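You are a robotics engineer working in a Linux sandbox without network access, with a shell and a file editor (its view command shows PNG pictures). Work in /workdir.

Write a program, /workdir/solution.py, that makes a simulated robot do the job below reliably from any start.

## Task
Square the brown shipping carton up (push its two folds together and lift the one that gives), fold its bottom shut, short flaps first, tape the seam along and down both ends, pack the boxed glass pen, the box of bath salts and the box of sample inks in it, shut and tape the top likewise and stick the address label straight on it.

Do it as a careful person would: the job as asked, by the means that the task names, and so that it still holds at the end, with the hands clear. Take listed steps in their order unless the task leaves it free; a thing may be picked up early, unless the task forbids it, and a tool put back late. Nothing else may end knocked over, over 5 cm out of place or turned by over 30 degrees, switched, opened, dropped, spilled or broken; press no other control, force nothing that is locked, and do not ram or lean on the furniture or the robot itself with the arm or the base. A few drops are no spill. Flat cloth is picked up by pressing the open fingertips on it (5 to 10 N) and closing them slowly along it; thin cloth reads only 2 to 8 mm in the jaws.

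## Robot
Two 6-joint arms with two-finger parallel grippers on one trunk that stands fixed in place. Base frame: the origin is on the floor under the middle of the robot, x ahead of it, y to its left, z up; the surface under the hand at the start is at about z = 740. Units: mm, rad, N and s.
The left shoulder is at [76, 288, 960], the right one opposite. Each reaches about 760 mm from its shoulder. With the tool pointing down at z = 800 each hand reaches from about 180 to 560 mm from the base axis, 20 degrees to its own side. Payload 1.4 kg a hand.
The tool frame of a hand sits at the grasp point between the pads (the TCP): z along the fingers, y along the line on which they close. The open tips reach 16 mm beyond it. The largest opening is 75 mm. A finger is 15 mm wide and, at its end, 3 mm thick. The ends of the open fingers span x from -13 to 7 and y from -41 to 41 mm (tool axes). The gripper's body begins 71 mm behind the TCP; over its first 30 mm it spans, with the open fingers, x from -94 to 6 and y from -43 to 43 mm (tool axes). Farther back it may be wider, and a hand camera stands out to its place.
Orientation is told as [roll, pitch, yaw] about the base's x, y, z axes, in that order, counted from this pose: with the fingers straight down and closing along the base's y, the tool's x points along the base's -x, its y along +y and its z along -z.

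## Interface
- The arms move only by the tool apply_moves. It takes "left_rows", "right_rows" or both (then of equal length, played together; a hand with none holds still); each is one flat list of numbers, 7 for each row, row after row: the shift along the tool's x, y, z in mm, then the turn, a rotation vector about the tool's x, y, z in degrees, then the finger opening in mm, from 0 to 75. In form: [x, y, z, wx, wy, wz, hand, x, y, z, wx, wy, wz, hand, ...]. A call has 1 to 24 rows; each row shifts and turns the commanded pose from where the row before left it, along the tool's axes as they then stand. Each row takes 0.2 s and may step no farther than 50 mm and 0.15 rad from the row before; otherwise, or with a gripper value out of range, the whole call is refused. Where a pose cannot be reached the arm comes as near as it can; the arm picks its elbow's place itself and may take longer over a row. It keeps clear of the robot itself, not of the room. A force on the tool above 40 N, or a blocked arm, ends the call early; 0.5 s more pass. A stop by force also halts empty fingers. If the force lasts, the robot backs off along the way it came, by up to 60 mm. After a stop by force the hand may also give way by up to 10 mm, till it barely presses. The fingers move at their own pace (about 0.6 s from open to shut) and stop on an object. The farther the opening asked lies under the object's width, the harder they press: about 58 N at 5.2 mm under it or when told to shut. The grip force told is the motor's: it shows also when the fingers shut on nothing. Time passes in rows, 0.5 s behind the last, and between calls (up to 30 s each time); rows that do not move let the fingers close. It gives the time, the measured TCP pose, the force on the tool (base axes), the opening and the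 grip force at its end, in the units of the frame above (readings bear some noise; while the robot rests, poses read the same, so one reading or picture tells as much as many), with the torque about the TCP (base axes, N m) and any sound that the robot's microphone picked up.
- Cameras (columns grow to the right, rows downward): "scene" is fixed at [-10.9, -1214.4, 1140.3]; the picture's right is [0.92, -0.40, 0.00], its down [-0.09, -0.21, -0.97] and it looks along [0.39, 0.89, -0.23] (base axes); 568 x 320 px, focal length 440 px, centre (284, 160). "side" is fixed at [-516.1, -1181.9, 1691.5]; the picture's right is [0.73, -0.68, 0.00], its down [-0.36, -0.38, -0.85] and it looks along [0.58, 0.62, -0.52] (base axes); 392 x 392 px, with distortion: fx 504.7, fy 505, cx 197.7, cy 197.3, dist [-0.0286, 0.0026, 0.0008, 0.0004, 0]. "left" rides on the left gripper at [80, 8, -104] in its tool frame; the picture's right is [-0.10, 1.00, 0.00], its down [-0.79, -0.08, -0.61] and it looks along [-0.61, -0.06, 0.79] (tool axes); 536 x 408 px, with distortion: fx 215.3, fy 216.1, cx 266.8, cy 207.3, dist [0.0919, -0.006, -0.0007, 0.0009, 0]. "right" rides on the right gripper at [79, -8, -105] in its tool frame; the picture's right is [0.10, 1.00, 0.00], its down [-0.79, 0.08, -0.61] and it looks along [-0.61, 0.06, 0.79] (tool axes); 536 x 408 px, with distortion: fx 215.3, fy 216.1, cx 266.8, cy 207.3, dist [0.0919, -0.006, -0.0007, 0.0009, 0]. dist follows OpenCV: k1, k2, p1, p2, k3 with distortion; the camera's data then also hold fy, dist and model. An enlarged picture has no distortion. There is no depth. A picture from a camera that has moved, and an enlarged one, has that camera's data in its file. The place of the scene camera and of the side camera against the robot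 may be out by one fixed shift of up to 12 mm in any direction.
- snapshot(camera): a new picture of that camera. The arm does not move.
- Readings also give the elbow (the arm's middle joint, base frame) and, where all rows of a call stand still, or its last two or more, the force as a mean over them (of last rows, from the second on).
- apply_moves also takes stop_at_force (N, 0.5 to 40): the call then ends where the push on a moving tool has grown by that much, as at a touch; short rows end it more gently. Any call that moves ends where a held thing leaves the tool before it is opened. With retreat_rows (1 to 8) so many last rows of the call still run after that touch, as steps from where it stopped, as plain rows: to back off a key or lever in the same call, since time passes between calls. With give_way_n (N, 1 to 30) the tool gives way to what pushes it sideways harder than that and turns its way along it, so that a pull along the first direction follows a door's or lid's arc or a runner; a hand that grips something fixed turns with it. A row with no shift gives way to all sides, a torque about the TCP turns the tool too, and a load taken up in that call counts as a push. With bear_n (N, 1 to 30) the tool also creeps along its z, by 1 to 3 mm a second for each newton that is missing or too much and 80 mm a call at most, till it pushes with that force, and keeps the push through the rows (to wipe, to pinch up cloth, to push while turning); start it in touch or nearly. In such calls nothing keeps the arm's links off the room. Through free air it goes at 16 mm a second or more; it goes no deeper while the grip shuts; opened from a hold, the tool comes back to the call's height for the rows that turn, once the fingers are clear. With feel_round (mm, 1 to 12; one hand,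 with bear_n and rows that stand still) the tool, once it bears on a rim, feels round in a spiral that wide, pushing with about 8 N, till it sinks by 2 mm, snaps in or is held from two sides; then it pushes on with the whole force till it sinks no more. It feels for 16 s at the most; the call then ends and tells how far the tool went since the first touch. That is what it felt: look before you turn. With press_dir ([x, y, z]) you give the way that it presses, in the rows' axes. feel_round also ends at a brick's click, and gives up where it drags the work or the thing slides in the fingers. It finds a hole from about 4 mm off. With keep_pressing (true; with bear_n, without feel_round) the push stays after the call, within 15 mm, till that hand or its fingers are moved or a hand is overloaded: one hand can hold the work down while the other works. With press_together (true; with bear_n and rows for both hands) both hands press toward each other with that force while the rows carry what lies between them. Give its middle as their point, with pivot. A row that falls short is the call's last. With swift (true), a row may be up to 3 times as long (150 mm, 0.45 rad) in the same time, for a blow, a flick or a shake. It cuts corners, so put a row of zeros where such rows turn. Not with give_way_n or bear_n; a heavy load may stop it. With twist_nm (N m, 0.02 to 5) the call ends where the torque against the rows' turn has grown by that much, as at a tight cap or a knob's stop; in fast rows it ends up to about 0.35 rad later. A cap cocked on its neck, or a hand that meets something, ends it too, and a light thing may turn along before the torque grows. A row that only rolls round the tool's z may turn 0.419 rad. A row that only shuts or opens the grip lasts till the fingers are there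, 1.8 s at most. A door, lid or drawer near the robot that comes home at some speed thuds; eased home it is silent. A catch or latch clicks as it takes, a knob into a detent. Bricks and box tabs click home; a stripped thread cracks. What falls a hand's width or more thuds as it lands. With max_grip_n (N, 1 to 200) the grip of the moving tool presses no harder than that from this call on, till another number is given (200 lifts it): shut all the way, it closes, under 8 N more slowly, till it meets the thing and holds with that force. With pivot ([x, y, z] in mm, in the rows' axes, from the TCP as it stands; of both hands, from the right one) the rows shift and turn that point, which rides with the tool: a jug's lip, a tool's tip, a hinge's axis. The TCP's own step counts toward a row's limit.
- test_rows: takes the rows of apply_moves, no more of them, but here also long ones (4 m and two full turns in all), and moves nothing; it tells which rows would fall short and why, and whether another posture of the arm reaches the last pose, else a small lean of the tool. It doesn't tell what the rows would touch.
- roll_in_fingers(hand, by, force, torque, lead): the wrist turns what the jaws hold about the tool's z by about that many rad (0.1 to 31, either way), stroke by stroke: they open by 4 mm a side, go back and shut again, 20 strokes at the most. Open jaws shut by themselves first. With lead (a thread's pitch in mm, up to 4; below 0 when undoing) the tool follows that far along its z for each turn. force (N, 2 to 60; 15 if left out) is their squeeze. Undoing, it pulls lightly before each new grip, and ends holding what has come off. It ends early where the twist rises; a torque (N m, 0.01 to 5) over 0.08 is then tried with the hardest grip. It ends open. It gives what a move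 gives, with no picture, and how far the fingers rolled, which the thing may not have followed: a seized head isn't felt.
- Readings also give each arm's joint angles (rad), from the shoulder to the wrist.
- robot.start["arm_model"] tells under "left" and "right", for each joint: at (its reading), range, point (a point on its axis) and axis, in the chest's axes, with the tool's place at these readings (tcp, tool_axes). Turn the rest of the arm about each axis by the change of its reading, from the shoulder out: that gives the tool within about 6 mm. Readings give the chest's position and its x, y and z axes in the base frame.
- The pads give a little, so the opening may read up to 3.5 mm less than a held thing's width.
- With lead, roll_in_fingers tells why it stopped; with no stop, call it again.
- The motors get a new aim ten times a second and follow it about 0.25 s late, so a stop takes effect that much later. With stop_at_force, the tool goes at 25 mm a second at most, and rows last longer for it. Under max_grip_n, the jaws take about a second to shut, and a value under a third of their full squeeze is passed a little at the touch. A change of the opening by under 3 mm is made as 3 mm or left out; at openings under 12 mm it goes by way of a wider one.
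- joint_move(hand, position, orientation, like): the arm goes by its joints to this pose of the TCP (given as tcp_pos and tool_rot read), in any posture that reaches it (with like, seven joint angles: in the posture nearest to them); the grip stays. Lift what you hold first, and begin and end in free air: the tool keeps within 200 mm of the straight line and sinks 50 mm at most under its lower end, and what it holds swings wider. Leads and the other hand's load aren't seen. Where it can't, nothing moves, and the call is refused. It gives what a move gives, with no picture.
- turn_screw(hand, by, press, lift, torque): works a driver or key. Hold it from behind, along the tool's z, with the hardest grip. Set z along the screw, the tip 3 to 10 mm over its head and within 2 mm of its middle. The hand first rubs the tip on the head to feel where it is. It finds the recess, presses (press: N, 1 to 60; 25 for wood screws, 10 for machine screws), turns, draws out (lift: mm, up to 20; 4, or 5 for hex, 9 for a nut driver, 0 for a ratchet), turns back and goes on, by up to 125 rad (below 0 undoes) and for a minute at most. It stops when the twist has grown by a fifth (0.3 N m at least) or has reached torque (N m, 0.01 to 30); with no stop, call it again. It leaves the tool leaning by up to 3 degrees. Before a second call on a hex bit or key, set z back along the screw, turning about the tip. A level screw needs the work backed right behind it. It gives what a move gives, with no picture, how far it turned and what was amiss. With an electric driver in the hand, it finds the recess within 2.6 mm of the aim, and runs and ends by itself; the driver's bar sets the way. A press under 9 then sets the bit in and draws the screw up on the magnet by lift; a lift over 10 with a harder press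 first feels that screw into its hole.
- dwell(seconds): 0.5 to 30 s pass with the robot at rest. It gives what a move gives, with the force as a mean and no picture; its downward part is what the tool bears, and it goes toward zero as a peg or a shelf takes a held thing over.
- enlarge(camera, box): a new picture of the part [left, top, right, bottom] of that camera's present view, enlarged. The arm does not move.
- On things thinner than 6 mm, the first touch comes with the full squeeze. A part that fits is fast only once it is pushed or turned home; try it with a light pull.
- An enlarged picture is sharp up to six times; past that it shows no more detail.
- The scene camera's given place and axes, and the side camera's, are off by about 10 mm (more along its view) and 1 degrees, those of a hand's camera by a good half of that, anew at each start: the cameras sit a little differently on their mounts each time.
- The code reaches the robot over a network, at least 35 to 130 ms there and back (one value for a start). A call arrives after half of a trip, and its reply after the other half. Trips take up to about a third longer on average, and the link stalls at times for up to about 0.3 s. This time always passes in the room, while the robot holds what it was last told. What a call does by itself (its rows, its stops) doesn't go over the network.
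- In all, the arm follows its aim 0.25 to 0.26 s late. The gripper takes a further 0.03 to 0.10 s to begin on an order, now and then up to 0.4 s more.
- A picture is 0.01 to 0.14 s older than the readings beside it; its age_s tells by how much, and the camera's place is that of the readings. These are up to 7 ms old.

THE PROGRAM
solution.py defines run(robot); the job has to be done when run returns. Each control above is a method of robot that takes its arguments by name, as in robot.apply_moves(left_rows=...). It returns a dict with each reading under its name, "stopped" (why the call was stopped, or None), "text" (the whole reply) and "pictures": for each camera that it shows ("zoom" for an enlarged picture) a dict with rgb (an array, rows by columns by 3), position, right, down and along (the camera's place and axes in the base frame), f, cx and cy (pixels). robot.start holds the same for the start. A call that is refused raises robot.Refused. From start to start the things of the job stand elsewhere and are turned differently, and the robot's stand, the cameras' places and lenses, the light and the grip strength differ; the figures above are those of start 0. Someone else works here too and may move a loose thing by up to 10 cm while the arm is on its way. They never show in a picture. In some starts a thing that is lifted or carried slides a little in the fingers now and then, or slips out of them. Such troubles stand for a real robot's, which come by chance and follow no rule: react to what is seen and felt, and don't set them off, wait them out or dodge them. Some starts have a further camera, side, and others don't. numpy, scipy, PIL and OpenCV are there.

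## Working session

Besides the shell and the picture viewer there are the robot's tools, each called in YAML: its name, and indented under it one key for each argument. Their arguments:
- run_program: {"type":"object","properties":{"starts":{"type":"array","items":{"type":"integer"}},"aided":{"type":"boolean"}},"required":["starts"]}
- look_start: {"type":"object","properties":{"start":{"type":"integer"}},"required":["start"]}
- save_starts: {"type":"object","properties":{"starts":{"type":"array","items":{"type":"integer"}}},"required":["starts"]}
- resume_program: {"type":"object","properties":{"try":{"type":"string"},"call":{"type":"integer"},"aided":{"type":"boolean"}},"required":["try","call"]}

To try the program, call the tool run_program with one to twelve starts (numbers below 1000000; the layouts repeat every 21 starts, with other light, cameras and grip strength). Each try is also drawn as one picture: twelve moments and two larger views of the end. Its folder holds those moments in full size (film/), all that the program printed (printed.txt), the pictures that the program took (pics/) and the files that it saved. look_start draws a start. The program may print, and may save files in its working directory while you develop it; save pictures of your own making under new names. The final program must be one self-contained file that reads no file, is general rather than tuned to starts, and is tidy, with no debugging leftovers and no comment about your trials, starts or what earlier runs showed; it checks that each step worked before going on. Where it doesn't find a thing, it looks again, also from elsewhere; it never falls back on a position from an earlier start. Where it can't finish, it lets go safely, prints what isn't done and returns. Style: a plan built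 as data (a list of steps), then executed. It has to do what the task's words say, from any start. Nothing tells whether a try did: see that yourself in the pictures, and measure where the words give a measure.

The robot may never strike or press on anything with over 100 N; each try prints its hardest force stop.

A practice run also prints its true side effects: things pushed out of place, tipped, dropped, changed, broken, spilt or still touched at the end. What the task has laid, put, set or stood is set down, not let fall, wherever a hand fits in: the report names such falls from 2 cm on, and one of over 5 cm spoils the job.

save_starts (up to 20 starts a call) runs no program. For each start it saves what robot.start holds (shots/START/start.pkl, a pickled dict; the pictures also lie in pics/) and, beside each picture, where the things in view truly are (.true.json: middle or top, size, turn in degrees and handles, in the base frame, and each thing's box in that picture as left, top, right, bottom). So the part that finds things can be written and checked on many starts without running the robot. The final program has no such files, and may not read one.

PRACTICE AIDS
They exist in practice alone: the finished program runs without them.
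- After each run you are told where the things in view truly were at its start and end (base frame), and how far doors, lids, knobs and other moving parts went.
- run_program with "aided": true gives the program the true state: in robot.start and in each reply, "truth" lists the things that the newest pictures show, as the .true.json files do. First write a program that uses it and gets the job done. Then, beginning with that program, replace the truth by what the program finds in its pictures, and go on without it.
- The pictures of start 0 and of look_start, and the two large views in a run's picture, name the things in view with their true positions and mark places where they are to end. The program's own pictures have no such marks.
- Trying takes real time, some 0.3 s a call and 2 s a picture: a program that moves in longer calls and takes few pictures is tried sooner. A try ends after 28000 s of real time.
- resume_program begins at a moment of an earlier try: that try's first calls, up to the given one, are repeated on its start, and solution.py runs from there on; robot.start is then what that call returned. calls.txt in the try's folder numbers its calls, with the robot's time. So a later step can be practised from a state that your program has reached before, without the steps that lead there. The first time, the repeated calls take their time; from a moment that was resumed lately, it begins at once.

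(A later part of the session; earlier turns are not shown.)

```bash
cd /workdir && cat src/job.py
```

```text
# ----------------------------------------------------------------------------------------------------------------------
# The job
# ----------------------------------------------------------------------------------------------------------------------

TAPING_GRASPS = [gun_grasp(True, lean) for lean in (-12, -6, 0)]
GUN_CHOICES = {(False, 30): 0, (False, 22): 0.5, (False, 14): 2, (False, 6): 5, (True, -12): 0, (True, -24): 0.3, (True, 0): 0.3, (True, 10): 2,
               (False, 35): 3, (False, 30, 10): 3, (False, 35, 12): 6, (False, 35, 20): 10, (False, 38, 26): 16, (False, 35, -12): 6}
GUN_GRASPS = [gun_grasp(*choice) for choice in GUN_CHOICES], list(GUN_CHOICES.values())
IDEAL_SITES = {SIDE: (410, -200, -5), BOTTOM: (430, -170, 3), TOP: (450, -165, 3)}
SLANTS = (40, 33)                                                 # by how much the carton may be turned for taping
SHIFTS = np.array(sorted(np.mgrid[-120:121:15, -120:76:15, 0:1].reshape(3, -1).T, key=lambda shift: np.hypot(shift[0], 1.3 * shift[1])))
TURNED_SHIFTS = (SHIFTS[:, None] + np.outer([0, -8, 8], Z)).reshape(-1, 3)
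UNSEEN = [Box(pose(), [0, -1100, 0], [1200, 500, TABLE + 80]), Box(pose(), [-300, 420, 0], [1200, 600, 2000]),
          Box(pose([550, 0, TABLE], rot(Y, 22)), [0, -650, 0], [300, 20, 310])]           # kept clear of till the room is known


CREASED = 40                                                      # the angle from which a flap counts as creased
NO_ROOM = "there is no room to work in"


def shut(carton):
    return carton.folded(WALLS, carton.up, 90)


def roomiest(sites, suits, leeways=(9, 4, 0)):
    """The first of these sites that suits even if the carton misses it by as much as may be."""
    misses = np.array([[1, 0.6, -0.25], [1, 0.6, 0.25], [-1, -0.6, 0], [0, 0, 0]])
    return first((site for leeway in leeways for site in sites if all(map(suits, site + leeway * misses))), NO_ROOM)


class Job:
    """For each step, a method that does it and one that tells whether it is done."""

    def __init__(self, robot):
        rig = self.rig = Rig(robot)
        self.calibration, self.sight, self.hands = Calibration(rig), Sight(rig), Handling(rig)
        self.carrying = Carrying(rig, self.sight)
        self.packing, self.taping, self.labelling = Packing(rig, self.carrying), Taping(rig, self.hands), Labelling(rig, self.hands)
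        self.goods = {thing.name: thing for thing in (boxed("pen", "purple", [200, 44, 33], 1.0), boxed("bath salts", "yellow", [100, 55, 40], 2.0),
                                                      boxed("inks", "teal", [80, 52, 45], 1.5))}
        self.gun, self.label = Gun(), Label()
        self.sites, self.slants = {}, {}                           # where the carton is squared and each end closed, how it is taped
        self.stands, self.landings = {}, {}                        # where it can be tumbled, where it shall be when an end has come up
        self.moved, self.packed, self.label_laid, self.attempt = set(), set(), False, 0
        rig.obstacles["unseen"] = UNSEEN

    def see_carton(self):
        """The carton, looked at anew if it has been touched."""
        hands = self.hands
        if hands.guesses:
            hands.place_carton(self.sight.measure(hands.guesses, hands.bent))
            hands.guesses = []
        return hands.carton

    # Getting to know the place

    def find_mounts(self):
        for arm in self.rig.arms:
            if not arm.mounted and not arm.find_mount(self.rig.look(arm)):
                arm.find_mount(self.sight.scan(arm.name, (250, 600), (-400, 100)))

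    def mounts_found(self):
        return all(arm.mounted for arm in self.rig.arms)

    def calibrate(self):
        rig, calibration = self.rig, self.calibration
        for arm in (rig.right, rig.left):
            calibration.add(rig.look(arm))
        for arm in (rig.right, rig.left):
            rig.park(rig.other(arm))
            for _ in range(14):
                if calibration.count(arm) >= 8:
                    break
                view = calibration.next_view(arm) if calibration.views else None
                if view is None:
                    calibration.add(self.sight.scan(arm.name, (250, 700), (-500, 50)))
                else:
                    rig.travel(arm, view)
                    calibration.add(rig.look(arm))

    def calibrated(self):
        return all(self.calibration.count(arm) >= 7 for arm in self.rig.arms)

    def survey(self):
        sight = self.sight
        pictures = self.calibration.pictures() + [sight.scan(*area) for area in AREAS[:4]]
        carton = lying_carton(self.calibration.carton, 2)
        sight.table = table = find_table(pictures, carton.corners()[:, 0].min())
        self.rig.obstacles["room"] = room_boxes(table, first([find_board(pictures, table)], "the board with the instructions is not found"))
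        for thing in [self.label, self.gun, *self.goods.values()]:
            sight.search(thing, pictures)
        self.hands.place_carton(carton)
        self.calibration.views.clear()
        del self.rig.obstacles["unseen"]

    def surveyed(self):
        return self.hands.carton is not None

    # Making room

    def plan_taping(self, carton, grasps=TAPING_GRASPS):
        for grasp in grasps:
            with self.rig.right.supposing(**load_of(self.gun, grasp), grip=self.gun.width), self.rig.without(self.gun.name):
                strip = self.taping.plan(shut(carton), grasp)
            if strip:
                return strip
        return None

    def plan_closing(self, carton):
        """How to fold the long flaps, where the seam can be taped as well; or None."""
        return self.plan_taping(carton) and self.hands.plan_folding(carton.folded(SHORT_WALLS, carton.up, 90), LONG_WALLS)

    def suits_lying(self, carton):
        """Whether the carton can be squared and stood up from where it lies."""
        hands = self.hands
        return (self.sight.on_table(carton.frame[:3, 3], 70) and hands.plan_bending(carton, raising(2))
                and hands.plan_bending(carton, overbending(64)) and self.plan_tumble(carton, BOTTOM, 3))

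    def suits_closing(self, carton, slant, leeway):
        """Whether the standing carton can be closed at its site, also if it stands a little nearer or farther."""
        hands, slanted = self.hands, [carton.at([carton.site[0] + off, carton.site[1], slant]) for off in (0, -leeway, leeway)]
        return (self.sight.on_table(carton.frame[:3, 3], 90) and hands.has_room([carton, *slanted], 10) and all(map(self.plan_taping, slanted))
                and hands.plan_push(carton, slanted[0]) and hands.plan_folding(carton, SHORT_WALLS) and self.plan_closing(slanted[0]))

    def suits_turning(self, carton):
        """Whether the carton, with its bottom shut, can be stood upright from where it lies."""
        return self.plan_turn(carton, carton.at(carton.site, TOP))

    def handover_spots(self, thing):
        """Places where a box may be set down for the right hand, and how awkward they are for it."""
        spots = np.array([thing.lying(x, y, yaw) for x in range(240, 541, 20) for y in range(-40, 181, 20) for yaw in range(0, 360, 15)])
        spots = spots[self.carrying.room_at(thing, spots) > 10]
        return spots, self.carrying.rate(self.rig.right, thing, spots, packing_grasps(thing)).min(axis=1)

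    def suits_packing(self, carton, spots):
        """Whether the right hand can pack the carton at its site, with so many places beside it to take each box from."""
        with self.rig.without(carton=carton.boxes()):
            return self.sight.on_table(carton.frame[:3, 3], 85) and self.hands.has_room([carton], 10) and all(
                (self.handover_spots(thing)[1] < 10).sum() >= spots and self.packing.plan(carton, thing, packing_grasps(thing)[0])
                for thing in self.goods.values())

    def choose_sites(self):
        """Chooses where the carton shall lie and stand, as if the gun and the goods were out of the way."""
        tube, sites, stands = Carton(np.eye(4)), self.sites, self.stands
        tray = tube.folded(WALLS, BOTTOM, 90)
        with self.rig.without(self.gun.name, *self.goods):
            for up, carton in ((TOP, tray), (BOTTOM, tube)):
                choices = ((site, slant, leeway) for leeway in (12, 0) for site in IDEAL_SITES[up] + SHIFTS for slant in SLANTS)
                sites[up], self.slants[up], _ = first((c for c in choices if self.suits_closing(carton.at(c[0], up), *c[1:])), NO_ROOM)
            choices = (site for spots in (14, 2) for site in sites[TOP] + SHIFTS[:90] if self.suits_packing(tray.at(site, TOP), spots))
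            self.landings = {BOTTOM: sites[BOTTOM], TOP: first(choices, NO_ROOM)}
            stands[TOP] = roomiest(self.landings[TOP] + TURNED_SHIFTS, lambda site: self.suits_turning(tray.at(site, SIDE)))
            stands[BOTTOM] = roomiest(sites[BOTTOM] + TURNED_SHIFTS, lambda site: self.plan_tumble(tray.at(site, BOTTOM), TOP, 1))
            sites[SIDE] = roomiest(IDEAL_SITES[SIDE] + TURNED_SHIFTS[:300], lambda site: self.suits_lying(tube.at(site, SIDE)), (16, 9, 3))

    def sites_chosen(self):
        return SIDE in self.sites

    def crowding(self, thing, frames):
        """For frames of a thing, by how many mm it reaches into the space that the hands need round the carton."""
        frames, balls, (xs, ys, _) = np.reshape(frames, (-1, 4, 4)), thing.balls(), np.transpose([*self.sites.values(), *self.stands.values(), *self.landings.values()])
        space = Box(pose(), [-500, ys.min() - 330, 0], [xs.max() + 180, ys.max() + 300, 2000])
        centres = balls[:, :3] @ frames[:, :3, :3].transpose(0, 2, 1) + frames[:, None, :3, 3]
        return np.maximum((balls[:, 3] - space.distance(centres)).max(axis=1), 0)

    def crowding_goods(self):
        return [thing for thing in self.goods.values() if thing.name not in self.moved and self.crowding(thing, thing.frame) > 0]

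    def move_goods(self, thing, spots, costs, dragging):
        """The left hand takes a box to the best of these spots. Tells whether it can."""
        choices = np.array([(flipped, lean, roll) for flipped in (0, 1) for lean in range(-40, 41, 10) for roll in (0, -8, 8, -15, 15)])
        grasps, awkward = [box_grasp(thing, *choice) for choice in choices], np.abs(choices) ** [1, 1, 3] @ [0, 0.05, 0.007]
        if dragging and (self.carrying.rate(self.rig.left, thing, thing.frame, grasps) + awkward).min() > 12:
            self.carrying.drag(self.rig.left, thing, grasps, awkward)
        return self.carrying.move(self.rig.left, thing, grasps, awkward, spots, costs)

    def clear_goods(self):
        while self.crowding_goods():
            for dragging, thing in product((False, True), sorted(self.crowding_goods(), key=lambda thing: -thing.frame[1, 3])):
                spots = np.array([thing.lying(x, y, yaw) for x in range(240, 661, 30) for y in range(100, 431, 25) for yaw in range(0, 360, 30)])
                if self.move_goods(thing, spots, self.crowding(thing, spots) / 3 - spots[:, 1, 3] / 60 + thing.span(spots, X) / 60, dragging):
                    self.moved.add(thing.name)
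                    break
            else:
                raise Trouble("the goods cannot be moved out of the way")

    def goods_clear(self):
        return not self.crowding_goods()

    def lay_gun_ready(self):
        """Lays the gun out of the way and so that the right hand can take it in the grasp for taping."""
        gun, right = self.gun, self.rig.right
        spots = np.array([gun.lying(x, y, yaw) for x in range(300, 661, 30) for y in range(-800, -439, 30) for yaw in range(0, 360, 12)])
        costs = self.carrying.rate(right, gun, spots, TAPING_GRASPS).max(axis=1) + self.crowding(gun, spots) / 3
        if not self.carrying.move(right, gun, *GUN_GRASPS, spots, costs):
            raise Trouble("the tape gun cannot be laid ready")
        self.moved.add(gun.name)

    def gun_ready(self):
        gun = self.gun
        within_reach = np.isfinite(self.carrying.rate(self.rig.right, gun, gun.frame, TAPING_GRASPS)).all()
        return within_reach and (gun.name in self.moved or not self.crowding(gun, gun.frame))

    def return_gun(self):
        spots = [nudged(self.gun.home, [x, y, yaw]) for x in (0, -12, 12) for y in (0, -12, 12) for yaw in (0, -8, 8)]
        costs = np.array([sum(gap(spot, self.gun.home)) for spot in spots])
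        if not self.carrying.move(self.rig.right, self.gun, *GUN_GRASPS, spots, costs):
            raise Trouble("the tape gun cannot be put back")

    def gun_returned(self):
        return self.gun.home is None or np.less(gap(self.gun.frame, self.gun.home), (28, 15)).all()

    # Squaring the carton, and turning it

    def slide(self):
        self.hands.expect(self.hands.carton)
        carton = self.see_carton()
        goal = lying_carton(bed_of(carton.copy(corner=90).at(self.sites[SIDE])), carton.corner)
        self.hands.slide(first([self.hands.plan_slide(carton, goal)], "the hands cannot slide the carton"))

    def slid(self):
        carton = self.see_carton()
        near = np.less(gap(bed_of(carton), bed_of(carton.copy(corner=90).at(self.sites[SIDE]))), np.multiply([20, 6], 1 + self.attempt / 2)).all()
        return near and self.suits_lying(lying_carton(bed_of(carton), 90))

    def bend(self, phases):
        carton = self.see_carton()
        self.hands.bend(first([self.hands.plan_bending(carton, phases(carton.corner))], "the hands cannot reach the carton's folds"))

    def open_up(self):
        if self.see_carton().corner < 8 and not self.slid():
            self.slide()
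        self.bend(raising)

    def opened_up(self):
        return self.see_carton().corner > 50

    def square(self):
        self.bend(overbending if self.opened_up() else raising)

    def squared(self):
        return self.see_carton().corner > 85

    def slanted(self, end):
        return np.r_[self.sites[end][:2], self.slants[end]]

    def arrange(self, planner, site):
        """Pushes the standing carton to a site, or near it to where the planner has a plan for it, and gives that plan."""
        def suits(site):
            there = carton.at(site)
            with self.rig.without(carton=there.boxes()):
                return self.sight.on_table(there.frame[:3, 3], 80) and self.hands.has_room([there]) and planner(there)

        for attempt in range(7):
            carton = self.see_carton()
            near = (np.abs(carton.site - site) < np.multiply([20, 20, 7], 1 + attempt / 3)).all()
            plan = near and planner(carton)
            if plan:
                return plan
            if near or not suits(site):
                site = roomiest(site + TURNED_SHIFTS[:210], suits, (8, 0))
            pushes = (self.hands.plan_push(carton, carton.at(site + shift)) for shift in SHIFTS[:13])
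            self.hands.push(first(pushes, "the hands cannot turn the carton"))
        raise Trouble("the carton does not come to where the hands can work on it")

    def plan_turn(self, carton, goal):
        return self.sight.on_table(np.array([carton.frame, goal.frame])[:, :3, 3], [[65], [85]]).all() and self.hands.plan_tumble(carton, goal)

    def plan_tumble(self, carton, toward, choices=13):
        """How to give the carton the next quarter turn toward having an end uppermost, or None."""
        stand, landing = self.stands[toward], self.landings[toward]
        if carton.up == SIDE:
            sites = [*np.linspace(landing, stand, int(np.linalg.norm(landing - stand) / 20), False), *stand + SHIFTS[:choices]]
            goals = (carton.at(site, toward) for site in sites)
        else:
            goals = (goal for site in stand + SHIFTS[:choices] for goal in [carton.at(site, SIDE)] if toward == BOTTOM or self.suits_turning(goal))
        return next(filter(None, (self.plan_turn(carton, goal) for goal in goals)), None)

    def turn_over(self, up):
        """Tumbles the carton by quarter turns till this end of it is uppermost."""
        for _ in range(2):
            carton, planner = self.see_carton(), partial(self.plan_tumble, toward=up)
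            if carton.up == SIDE and not self.squared():
                self.square()
            elif carton.up == SIDE:
                self.hands.tumble(first([planner(carton)], "the hands cannot turn the carton over"))
            elif carton.up != up:
                self.hands.tumble(self.arrange(planner, self.stands[carton.up]))

    def turned_over(self, up):
        return self.see_carton().up == up

    # Closing an end

    def lowest(self, walls, end):
        """The angle of the less folded of two flaps."""
        return min(self.see_carton().flaps[wall, end] for wall in walls)

    def fold_short_flaps(self, end):
        self.hands.fold(self.arrange(partial(self.hands.plan_folding, walls=SHORT_WALLS), self.sites[end]))

    def short_flaps_folded(self, end):
        return self.lowest(SHORT_WALLS, end) > 82

    def fold_long_flaps(self, end):
        if not self.hands.fold(self.arrange(self.plan_closing, self.slanted(end))) and not self.long_flaps_folded(end):
            self.fold_short_flaps(end)

    def long_flaps_folded(self, end):
        return self.lowest(LONG_WALLS, end) > CREASED

    def tape(self, end):
        rig, gun = self.rig, self.gun
        if not self.long_flaps_folded(end):
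            self.fold_long_flaps(end)
        if not self.gun_ready():
            self.lay_gun_ready()
        self.carrying.take(rig.right, gun, self.arrange(self.plan_taping, self.slanted(end)).grasp)
        for _ in range(2):
            self.carrying.regard(rig.right)
            strip = first([self.plan_taping(self.hands.carton, [gun.grasp])], "the gun cannot be drawn over the carton")
            rig.travel(rig.right, strip.start)
        self.taping.tape(strip, shut(self.hands.carton))
        self.carrying.set_down(rig.right, gun.frame)

    def taped(self, end):
        if self.lowest(LONG_WALLS, end) > 80 and self.sight.taped(self.hands.carton):
            return True
        if self.lowest(LONG_WALLS, end) > 80:
            self.hands.expect(self.hands.carton.folded(LONG_WALLS, end, SET * 90), bent=[(wall, end) for wall in LONG_WALLS])
        return False

    # Packing and labelling

    def pack(self, name):
        thing, right, carrying = self.goods[name], self.rig.right, self.carrying
        grasps = packing_grasps(thing)
        self.arrange(partial(self.packing.plan, thing=thing, grasp=grasps[0]), self.landings[TOP])
        if carrying.rate(right, thing, thing.frame, grasps).min() > 10:
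            if not self.move_goods(thing, *self.handover_spots(thing), True):
                raise Trouble(f"the left hand cannot pass the {name} to the right one")
        carrying.take(right, thing, grasps[carrying.rate(right, thing, thing.frame, grasps).argmin()])
        self.packing.lower(self.hands.carton, thing)
        self.hands.expect(self.hands.carton)
        if self.sight.inside(right, thing, self.hands.carton):
            self.packed.add(name)
        else:
            self.sight.search(thing)

    def is_packed(self, name):
        return name in self.packed

    def stick_label(self):
        rig, label, labelling = self.rig, self.label, self.labelling
        if self.label_laid and self.label_on_carton() is None:
            self.sight.search(label)
            self.label_laid = False
        if not self.label_laid:
            self.arrange(partial(labelling.plan, label=label.frame), self.slanted(TOP))
            rig.park(rig.right)
            self.sight.inspect(rig.left, label)
            plan = first([labelling.plan(self.hands.carton, label.frame)], "the label cannot be reached")
            labelling.take(plan.take)
            self.label_laid = True
            labelling.lay(plan.lay, plan.pin)
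        carton = self.hands.carton
        self.hands.expect(carton)
        labelling.dab(first([labelling.plan_dabbing(carton, seam_of(carton) @ LABEL_SPOT)], "the label cannot be pressed on"))

    def label_on_carton(self):
        """By how many degrees the label on the carton is askew, or None where it isn't seen there."""
        spot = seam_of(self.see_carton()) @ LABEL_SPOT
        for arm, elevations in product(self.rig.arms[::-1], ((60, 88), (40, 65))):
            frame = found_near(self.label, [self.rig.watch(arm, self.label.marks(spot)[0].corners(), (180, 260), elevations)], spot, 30)
            self.note("label seen", frame is not None and gap(frame, spot))
            if frame is not None:
                return gap(frame, spot)[1]
        return None

    def labelled(self):
        askew = self.label_on_carton() if self.label_laid else None
        return askew is not None and askew < 10

    def let_go(self):
        self.carrying.recover()

    def hands_empty(self):
        return not self.carrying.loads

    def clear_hands(self):
        for arm in self.rig.arms:
            self.rig.park(arm)

    def hands_clear(self):
        return all(np.abs(arm.q - PARKED[arm.name]).max() < 0.3 for arm in self.rig.arms)


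Step = namedtuple("Step", "name do done arguments", defaults=[()])
TRIES = 5


def closing(name, end):
    return [Step(f"fold the short flaps of the {name}", Job.fold_short_flaps, Job.short_flaps_folded, [end]),
            Step(f"fold the long flaps of the {name}", Job.fold_long_flaps, Job.long_flaps_folded, [end]),
            Step(f"tape the {name}", Job.tape, Job.taped, [end])]


TIDYING = [Step("set down what the hands hold", Job.let_go, Job.hands_empty),
           Step("put the tape gun back", Job.return_gun, Job.gun_returned),
           Step("take the hands clear", Job.clear_hands, Job.hands_clear)]
PLAN = [Step("find how the cameras sit on the hands", Job.find_mounts, Job.mounts_found),
        Step("find the carton and calibrate the arms on it", Job.calibrate, Job.calibrated),
        Step("find the table and the things on it", Job.survey, Job.surveyed),
        Step("choose where to work", Job.choose_sites, Job.sites_chosen),
        Step("move the goods out of the way", Job.clear_goods, Job.goods_clear),
        Step("lay the tape gun ready", Job.lay_gun_ready, Job.gun_ready),
        Step("slide the flat carton to its site", Job.slide, Job.slid),
        Step("push the carton's folds together", Job.open_up, Job.opened_up),
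        Step("square the carton", Job.square, Job.squared),
        Step("stand the carton bottom up", Job.turn_over, Job.turned_over, [BOTTOM]),
        *closing("bottom", BOTTOM),
        Step("stand the carton upright", Job.turn_over, Job.turned_over, [TOP]),
        *(Step(f"pack the {name}", Job.pack, Job.is_packed, [name]) for name in SEATS),
        *closing("top", TOP),
        Step("stick the label on", Job.stick_label, Job.labelled)]


def work(job, step):
    """Does a step until its check is passed. Tells whether it was."""
    troubled, job.rig.wariness = False, 0.0
    for attempt in range(TRIES + 1):
        try:
            if troubled:
                job.carrying.recover()
            job.attempt, job.rig.squeeze, troubled = attempt, 1.5 * attempt * troubled, False
            if step.done(job, *step.arguments):
                return True
            if attempt < TRIES:
                step.do(job, *step.arguments)
        except Exception as trouble:
            print(f"{step.name}: {trouble}")
            troubled = True
    return False


def run(robot):
    job, undone = Job(robot), list(PLAN)
    while undone and work(job, undone[0]):
        undone.pop(0)
    undone += [step for step in TIDYING if not work(job, step)]
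    print("Not done: " + "; ".join(step.name for step in undone) if undone else "Done.")
```

```bash
cd /workdir && cat src/rig.py
```

```text
# ----------------------------------------------------------------------------------------------------------------------
# Moving and looking
# ----------------------------------------------------------------------------------------------------------------------

TRUNK = [Box(pose(), [-200, -420, 740], [164, 420, 885]), Box(pose(), [-120, -55, 800], [0, 55, 1800])]
PARKED = {"left": np.array([0.12, -0.3, 1.95, 1.15, 1.57, 0]), "right": np.array([-0.4, -0.2, 1.9, 1.2, 1.57, 0])}
JOINT_WEIGHTS = np.array([1.0, 1, 0.8, 0.5, 0.4, 0.25])
FADING = 0.025                                                    # the turn of a joint, in rad, after which its correction is stale
Way = namedtuple("Way", "poses qs picks cost")


def joint_line(a, b, step=0.04):
    return np.linspace(a, b, 2 + int(np.abs(b - a).max() / step))[1:]


def between(ours, theirs):
    """For rows of two sets of balls, how near they come to each other."""
    (a, a_radii), (b, b_radii) = ours, theirs
    squares = (a ** 2).sum(-1)[:, :, None] + (b ** 2).sum(-1)[:, None] - 2 * a @ b.transpose(0, 2, 1)
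    return (np.sqrt(np.maximum(squares, 0)) - a_radii[:, None] - b_radii).min(axis=(1, 2))


class Rig:
    """Both arms, their cameras and the things that they must keep clear of."""

    def __init__(self, robot):
        self.robot = robot
        self.left, self.right = self.arms = [Arm(name, robot.start) for name in HANDS]
        self.obstacles, self.heard = {}, ""
        self.squeeze = 0.0                                        # mm by which plans may cut into their safety margins
        self.wariness = 0.0                                       # mm that the robot's guard has wanted between the arms beyond them
        self.random = np.random.default_rng(0)

    def other(self, arm):
        return self.right if arm is self.left else self.left

    def besides(self, *names):
        """The boxes of all obstacles but these."""
        return [box for name, boxes in self.obstacles.items() if name not in names for box in boxes]

    @contextmanager
    def without(self, *names, **instead):
        """For planning, lets these obstacles be gone for a while, and others be there instead."""
        obstacles, self.obstacles = self.obstacles, {name: boxes for name, boxes in self.obstacles.items() if name not in names} | instead
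        try:
            yield
        finally:
            self.obstacles = obstacles

    def call(self, name, **arguments):
        try:
            reply = getattr(self.robot, name)(**arguments)
        except self.robot.Refused as refusal:
            raise Trouble(f"the robot refused {name}: {refusal}") from refusal
        self.heard += " ".join(re.findall(r"heard:.*", reply["text"]))
        if "left_tcp_pos" in reply:
            for arm in self.arms:
                arm.read(reply)
        return reply

    def look(self, arm, at=None, span=None):
        """A picture of the hand's camera, or one enlarged to so many mm around a point."""
        if at is None:
            picture = Picture(self.call("snapshot", camera=arm.name)["pictures"][arm.name])
        else:
            seen = apply(inv(arm.tool @ arm.camera), at)
            (u, v), half = arm.lens.project(seen)[0], np.clip(arm.lens.focal[0] * span / 2 / seen[2], 34, 200)
            u, v = np.clip(u, 1.3 * half, arm.lens.width - 1.3 * half), np.clip(v, half, arm.lens.height - half)
            box = [int(k) for k in (u - 1.3 * half, v - half, u + 1.3 * half, v + half)]
            picture = Picture(self.call("enlarge", camera=arm.name, box=box)["pictures"]["zoom"])
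        return self.placed(arm, picture)

    def watch(self, arm, points, distances, elevations=(35, 80), bearings=(-180, 180)):
        """A picture of these points, from a free posture that shows them well.

        Distances, elevations and bearings are the ranges in which the camera may be, from the points' middle."""
        middle, other = np.mean(points, axis=0), self.other(arm)
        far, up, about, roll, above = self.random.uniform(*np.transpose([distances, elevations, bearings, (-180, 180), (5, 28)]), (3000, 5)).T
        eyes = middle + far[:, None] * (spun(Z, np.radians(about)) @ spun(Y, -np.radians(up)))[..., 0]
        tools = arm.aimed(eyes, middle, roll, above)
        qs, slack = arm.chain.inverse(tools)
        qs, cameras = qs[slack > 0.05], tools[slack > 0.05] @ arm.camera
        seen = (points - cameras[:, None, :3, 3]) @ cameras[:, :3, :3]
        lens = arm.lens
        lens.hidden = arm.own_mask(lens)
        shown = lens.clear(lens.project(seen.reshape(-1, 3))).reshape(seen.shape[:2]) & (seen[..., 2] > 15)
        centres, radii = other.balls(other.goal)
        balls = (centres - cameras[:, None, :3, 3]) @ cameras[:, :3, :3]
        shown &= ((balls ** 2).sum(axis=2)[:, None] - np.maximum(unit(seen) @ balls.swapaxes(1, 2), 0) ** 2 > radii ** 2).all(axis=2)
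        costs = np.linalg.norm((qs - arm.goal) * JOINT_WEIGHTS, axis=1) - 10 * shown.mean(axis=1) + far[slack > 0.05] / 300
        qs = qs[np.argsort(costs)[:150]]
        for q in qs[self.clearance(arm, qs) > 25][:3] if len(qs) else ():
            try:
                self.travel(arm, q)
                return self.look(arm)
            except Trouble:
                continue
        return self.look(arm)

    def placed(self, arm, picture):
        picture.arm, picture.bent, picture.tool = arm, arm.bent, arm.tool
        picture.frame, other = picture.tool @ arm.camera, self.other(arm)
        ours, theirs = (np.column_stack([centres[0], radii]) for centres, radii in (arm.balls(arm.q), other.balls(other.q)))
        picture.cover(arm.own_mask(picture), np.vstack([ours[:9], theirs]))
        grey = picture.find_grey()
        picture.grey = arm.grey = arm.grey if grey is None else grey
        return picture

    def play(self, paths, pushes=None, **options):
        """Moves arms through rows of joint angles, together. Tells whether they went all the way."""
        count, pushes = max(len(path) for path in paths.values()), pushes or {}
        rows, states = {arm: [] for arm in paths}, {arm: [(arm.sent, arm.goal, arm.push)] for arm in paths}
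        for k in range(count):
            aims = {}
            for arm, path in paths.items():
                q = path[min(k, len(path) - 1)]
                arm.way = np.where(np.abs(q - arm.goal) > 1e-3, np.sign(q - arm.goal), arm.way)
                arm.lead = arm.lead * np.exp(-np.abs(q - arm.goal) / FADING)
                if arm in pushes:
                    arm.push = pushes[arm][min(k, len(pushes[arm]) - 1)]
                arm.goal, aims[arm] = q, arm.aim(q)
            parts = 1 + int(max(max(np.divide(gap(arm.sent, aims[arm]), (49, 8.4))) for arm in paths))
            for arm in paths:
                start = arm.sent
                for part in range(parts):
                    aim = blend(start, aims[arm], (part + 1) / parts)
                    step, arm.sent = inv(arm.sent) @ aim, aim
                    rows[arm].append([*step[:3, 3], *np.degrees(logm(step[:3, :3])), arm.grip])
                    states[arm].append((arm.sent, arm.goal, arm.push))
        for done in range(0, len(next(iter(rows.values()))), 24):
            batch = {arm.name + "_rows": np.ravel(rows[arm][done:done + 24]).tolist() for arm in paths}
            reply = self.call("apply_moves", **batch, **options)
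            cut_short = reply["stopped"] or "out of reach" in reply["text"]
            if cut_short:
                self.take_stock(reply, {arm: states[arm][done:] for arm in paths})
            if any(arm.has_lost_load() for arm in paths):
                raise Trouble("a hand has lost what it held")
            if cut_short:
                return False
        return True

    def take_stock(self, reply, states):
        """Works out what the arms are commanded to after a call that has ended early. The states are those between its rows."""
        shortfalls = re.findall(r"(left|right) hand out of reach\D*(\d+).*?short by ([\d.]+) mm and ([\d.]+) rad", reply["text"])
        self.wariness += 6 * ("other arm" in reply["text"])
        for arm in states:
            arm.resume()
            arm.adrift = True
            for hand, row, distance, angle in () if reply["stopped"] else sorted(shortfalls, key=lambda fall: fall[0] == arm.name)[-1:]:
                (before, _, _), (after, _, _) = states[arm][int(row) - 1:int(row) + 1]
                missing = np.dot([float(distance), np.degrees(float(angle))], [1, 5]) / (np.dot(gap(before, after), [1, 5]) + 1e-6)
                arm.sent = blend(after, before, min(missing, 1) * (hand == arm.name))

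    def align(self, arm):
        """In free air, commands the arm's pose outright, so that the steps of further rows start from a known one."""
        angles = Rotation.from_matrix(arm.sent[:3, :3] @ DOWN.T).as_euler("xyz")
        with suppress(Trouble):
            self.call("joint_move", hand=arm.name, position=arm.sent[:3, 3].tolist(), orientation=angles.tolist(), like=np.insert(arm.angles, 2, 0).tolist())
            arm.adrift = False

    def settle(self, *arms, within=2.0, at=TIP, rounds=3):
        """Corrects the aims until the tools have come to where they are wanted. Tells whether nothing is in their way."""
        for _ in range(rounds):
            before = {arm: (arm.lag(at), arm.lead) for arm in arms
                      if max(np.linalg.norm(arm.lag(at)), gap(arm.tool, arm.target)[1] / 0.7) > within}
            if not before:
                break
            for arm in before:
                error = arm.goal - arm.q
                error[np.abs(error) < 2e-3] = 0
                arm.lead = np.clip(arm.lead + np.where(error * arm.way < 0, 0.5, 0.8) * error, -0.35, 0.35)
                arm.way = np.where(error != 0, np.sign(error), arm.way)
            self.play({arm: [arm.goal] for arm in before})
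            if any(lag @ lag > 25 and arm.lag(at) @ lag > 0.75 * lag @ lag for arm, (lag, _) in before.items()):
                for arm, (_, lead) in before.items():
                    arm.lead = lead
                return False
        return True

    def fingers(self, openings, **options):
        """Opens or shuts fingers, and waits till they are at rest."""
        for arm, opening in openings.items():
            arm.grip = float(opening)
        for _ in range(3):
            before = {arm: arm.width for arm in openings}
            self.play({arm: [arm.goal] * 3 for arm in openings}, **options)
            if all(min(abs(arm.width - arm.grip), 4 * abs(arm.width - before[arm])) < 3 for arm in openings):
                break

    def straight(self, goals, thrusts=None, step=25.0, degrees=6.0, rows=1, at=TIP, **options):
        """Moves tools together along straight lines, each to a pose or through a list of poses.

        Thrusts are the forces with which the point "at" of a tool shall push when it gets to these poses."""
        point = {arm: pose(at[arm] if isinstance(at, dict) else at) for arm in goals}
        keys = {arm: np.array([arm.target, *np.reshape(poses, (-1, 4, 4))]) @ point[arm] for arm, poses in goals.items()}
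        count = len(next(iter(keys.values()))) - 1
        marks = [k + (part + 1) / parts for k in range(count)
                 for parts in [max(rows, *(len(line(poses[k:k + 2], step, degrees)) for poses in keys.values()))]
                 for part in range(parts)]
        paths, pushes = {}, {}
        for arm, poses in keys.items():
            legs = [int(np.ceil(mark)) - 1 for mark in marks]
            paths[arm] = arm.follow([blend(poses[k], poses[k + 1], mark - k) for k, mark in zip(legs, marks)] @ inv(point[arm]))
            if paths[arm] is None:
                raise Trouble(f"the {arm.name} arm cannot follow its way")
            forces = np.vstack([arm.thrust, np.broadcast_to((thrusts or {}).get(arm, np.zeros(3)), (count, 3))])
            pushes[arm] = [arm.bend_for(q, forces[k] + (mark - k) * (forces[k + 1] - forces[k]), point[arm][:3, 3])
                           for q, k, mark in zip(paths[arm], legs, marks)]
            arm.thrust = forces[-1]
        if not self.play(paths, pushes, **options):
            raise Trouble("a move has been stopped short")

    def clearance(self, arm, qs, ignore=(), grip=None, other=None, touched=(), thrust=None):
        """For rows of joint angles, how near the arm and its load come to anything.

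        The other arm counts where it stands, or at the given angles; ignore names obstacles, "table" or "arm".
        The touched boxes count as well, but not for the fingertips, which push with the given thrust."""
        centres, radii = arm.balls(qs, grip)
        room = np.full(len(centres), 200.0)
        if "table" not in ignore:
            room = np.minimum(room, (centres[..., 2] - radii - TABLE).min(axis=1))
        for box in TRUNK:
            room = np.minimum(room, (box.distance(centres[:, 4:]) - radii[4:]).min(axis=1))
        if room.min() < 30:
            hand, sizes = arm.commanded_balls(qs, grip)
            room = np.minimum(room, (TRUNK[0].distance(hand[:, len(arm.link_of):]) - sizes[len(arm.link_of):]).min(axis=1) - 3)
        shoulder = np.linalg.norm(centres[:, 15:, None] - centres[:, None, :4], axis=-1) - radii[15:, None] - radii[:4]
        room = np.minimum(room, shoulder.min(axis=(1, 2)) - 10)
        for box in self.besides(*ignore):
            room = np.minimum(room, (box.distance(centres) - radii).min(axis=1))
        for box in touched:
            apart = box.distance(centres[:, :-8]) - radii[:-8]
            room = np.minimum(room, (apart + np.where(radii[:-8] < 8.5, 8, 0)).min(axis=1))
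        if "arm" not in ignore:
            partner = self.other(arm)
            room = np.minimum(room, between((centres, radii), partner.balls(partner.goal if other is None else other)) - 8)
            theirs = partner.commanded_balls((partner.goal if other is None else other) + partner.push)
            for aims in [qs] if thrust is None else [qs, qs + arm.bend_for(qs, thrust)]:
                room = np.minimum(room, between(arm.commanded_balls(aims, grip), theirs) - self.wariness)
        return room

    def plan(self, arm, layers, costs=0.0, links=None, touched=None, others=None, room=5.0, **scene):
        """Finds the best row of poses, one out of each layer, or None.

        Links tell which choice may follow which (True: only the same one); else any that differs little may. For each
        layer, touched gives boxes that only the fingertips may come near, and others the other arm's angles."""
        layers = np.asarray(layers)
        qs, slack = (a.reshape(layers.shape[:2] + a.shape[1:]) for a in arm.chain.inverse(layers))
        price = np.where(slack > 0, costs + 60 * np.maximum(0.3 - slack, 0) ** 2, np.inf)
        alive, totals, parents = [], None, []
        for k in range(len(layers)):
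            here = np.flatnonzero(np.isfinite(price[k]))
            if k and len(here):
                allowed = here[:, None] == alive[-1] if links is True else np.ones((len(here), len(totals)), bool)
                to, of = np.nonzero(allowed if np.ndim(links) < 2 else links[np.ix_(here, alive[-1])])
                steps, ways = np.abs(qs[k, here[to]] - qs[k - 1, alive[-1][of]]), np.full(allowed.shape, np.inf)
                ways[to, of] = np.where(steps.max(axis=1) < 0.9, totals[of] + 6 * (steps ** 2).sum(axis=1), np.inf)
                here, ways = (a[np.isfinite(ways).any(axis=1)] for a in (here, ways))
            if not len(here):
                return None
            free = self.clearance(arm, qs[k, here], other=None if others is None else others[k],
                                  touched=touched[k] if touched else (), **scene)
            good = free >= room - self.squeeze
            if not good.any():
                return None
            totals = price[k, here[good]] + 0.01 * np.maximum(25 - free[good], 0) ** 2
            if k:
                totals += ways[good].min(axis=1)
                parents.append(ways[good].argmin(axis=1))
            alive.append(here[good])
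        picks = [np.argmin(totals)]
        for parent in parents[::-1]:
            picks.insert(0, parent[picks[0]])
        picks = [options[pick] for options, pick in zip(alive, picks)]
        rows = np.arange(len(layers))
        return Way(layers[rows, picks], qs[rows, picks], picks, totals.min())

    def choose(self, arm, ways, costs=0.0, **options):
        """The best of several rows of poses, or None."""
        return self.plan(arm, np.swapaxes(ways, 0, 1), np.divide(costs, len(ways[0])), True, **options)

    def plan_both(self, wishes):
        """Ways for both arms that keep clear of each other, or None. The wishes are the arguments of plan."""
        best = None
        for leader, follower in (self.arms, self.arms[::-1]):
            one = self.plan(leader, **{**wishes[leader], "ignore": (*wishes[leader].get("ignore", ()), "arm")})
            if one is None:
                return None
            with leader.supposing(grip=wishes[leader]["grip"]):
                two = self.plan(follower, **wishes[follower], others=one.qs)
            if two is not None and (best is None or one.cost + two.cost < sum(way.cost for way in best.values())):
                best = {leader: one, follower: two}
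        return best

    def route(self, arm, goal, ignore=(), margin=22.0):
        """A way through free air from where the arm stands to these joint angles, or None."""
        start = arm.goal
        ends = np.array([start, goal])
        near_ends = np.minimum(self.clearance(arm, ends, ignore) - 2, margin)
        weight = JOINT_WEIGHTS

        def free(a, b):
            qs = joint_line(a, b)
            away = np.abs((qs[:, None] - ends) * weight).sum(axis=2)
            return (self.clearance(arm, qs, ignore) >= np.minimum(margin, (near_ends + 40 * away).min(axis=1))).all()

        def grow(tree, towards, reach):
            nodes, parents = tree
            k = np.argmin((((np.array(nodes) - towards) * weight) ** 2).sum(axis=1))
            distance = np.linalg.norm((towards - nodes[k]) * weight)
            new = nodes[k] + (towards - nodes[k]) * min(1, reach / max(distance, 1e-9))
            if not free(nodes[k], new):
                return None
            nodes.append(new)
            parents.append(k)
            return new

        def branch(tree):
            k, nodes = len(tree[0]) - 1, []
            while k >= 0:
                nodes.append(tree[0][k])
                k = tree[1][k]
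            return nodes

        way = [start, goal] if free(start, goal) else None
        trees = [([start], [-1]), ([goal], [-1])]
        for n in range(1500):
            if way:
                break
            towards = start + (goal - start) * self.random.random() + self.random.normal(0, 0.25 + n / 1200, 6) / np.sqrt(weight)
            new = grow(trees[n % 2], np.clip(towards, arm.chain.low, arm.chain.high), self.random.uniform(0.08, 0.5))
            if new is not None and grow(trees[1 - n % 2], new, 9) is not None:
                way = branch(trees[0])[::-1] + branch(trees[1])[1:]
        if not way:
            return None
        if len(way) > 2:
            way = [start] + [q for a, b in zip(way, way[1:]) for q in joint_line(a, b, 0.2)]
            for _ in range(40):
                i, j = np.sort(self.random.integers(0, len(way), 2))
                if j > i + 1 and free(way[i], way[j]):
                    way = way[:i + 1] + list(joint_line(way[i], way[j], 0.2)) + way[j + 1:]
        return np.array([q for a, b in zip(way, way[1:]) for q in joint_line(a, b, 0.02)])

    def travel(self, arm, goal, ignore=(), pace=1.0):
        """Takes the arm through free air to a pose or to joint angles."""
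        if np.ndim(goal) == 2:
            (goal,), (slack,) = arm.chain.inverse(goal)
            if slack < -0.03:
                raise Trouble(f"a pose is out of the {arm.name} arm's reach")
        for _ in range(3):
            way = self.route(arm, goal, ignore)
            if way is None:
                break
            tools = arm.chain.motions(np.vstack([arm.goal, way]))[:, 5] @ arm.chain.tool
            lengths = [max(np.divide(gap(a, b), (38, 6.8))) for a, b in zip(tools, tools[1:])]
            lengths = np.maximum(lengths, np.abs(np.diff(np.vstack([arm.goal, way]), axis=0)).max(axis=1) / 0.16) / pace
            marks = np.r_[0, np.cumsum(lengths)]
            stops = np.linspace(0, marks[-1], 2 + int(marks[-1]))[1:]
            rows = np.column_stack([np.interp(stops, marks, column) for column in np.vstack([arm.goal, way]).T])
            arm.relax()
            if self.play({arm: rows}):
                if arm.adrift:
                    self.align(arm)
                return
            self.withdraw(arm)
        raise Trouble(f"the {arm.name} arm finds no free way")

    def park(self, arm):
        """Takes an arm out of the way."""
        if np.abs(arm.goal - PARKED[arm.name]).max() > 0.1:
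            arm.adrift = True
            self.travel(arm, PARKED[arm.name])

    def gather(self, goals):
        """Takes the arms to their joint angles, first the one that the other leaves more room for."""
        def room(arm):
            return between(arm.balls(joint_line(arm.goal, goals[arm])), self.other(arm).balls(self.other(arm).goal)).min()
        order = sorted(goals, key=room, reverse=True)
        if len(order) > 1 and room(order[0]) < 35:
            self.park(order[1])
        for arm in order:
            self.travel(arm, goals[arm])

    def withdraw(self, arm):
        """Ends all pushing, and backs the hand off from what it may touch."""
        arm.goal = arm.q
        arm.relax()
        self.play({arm: [arm.goal] * 2})
        if self.clearance(arm, arm.goal)[0] < 20:
            back = -arm.target[:3, 2]
            ways = [line([arm.target, shifted(arm.target, 45 * unit(way))], 15) for way in (back, back + Z, Z, back + 0.3 * Z + arm.side * Y)]
            ways = [qs for qs in map(arm.follow, ways) if qs is not None]
            if ways:
                self.play({arm: max(ways, key=lambda qs: self.clearance(arm, qs).sum())})
```

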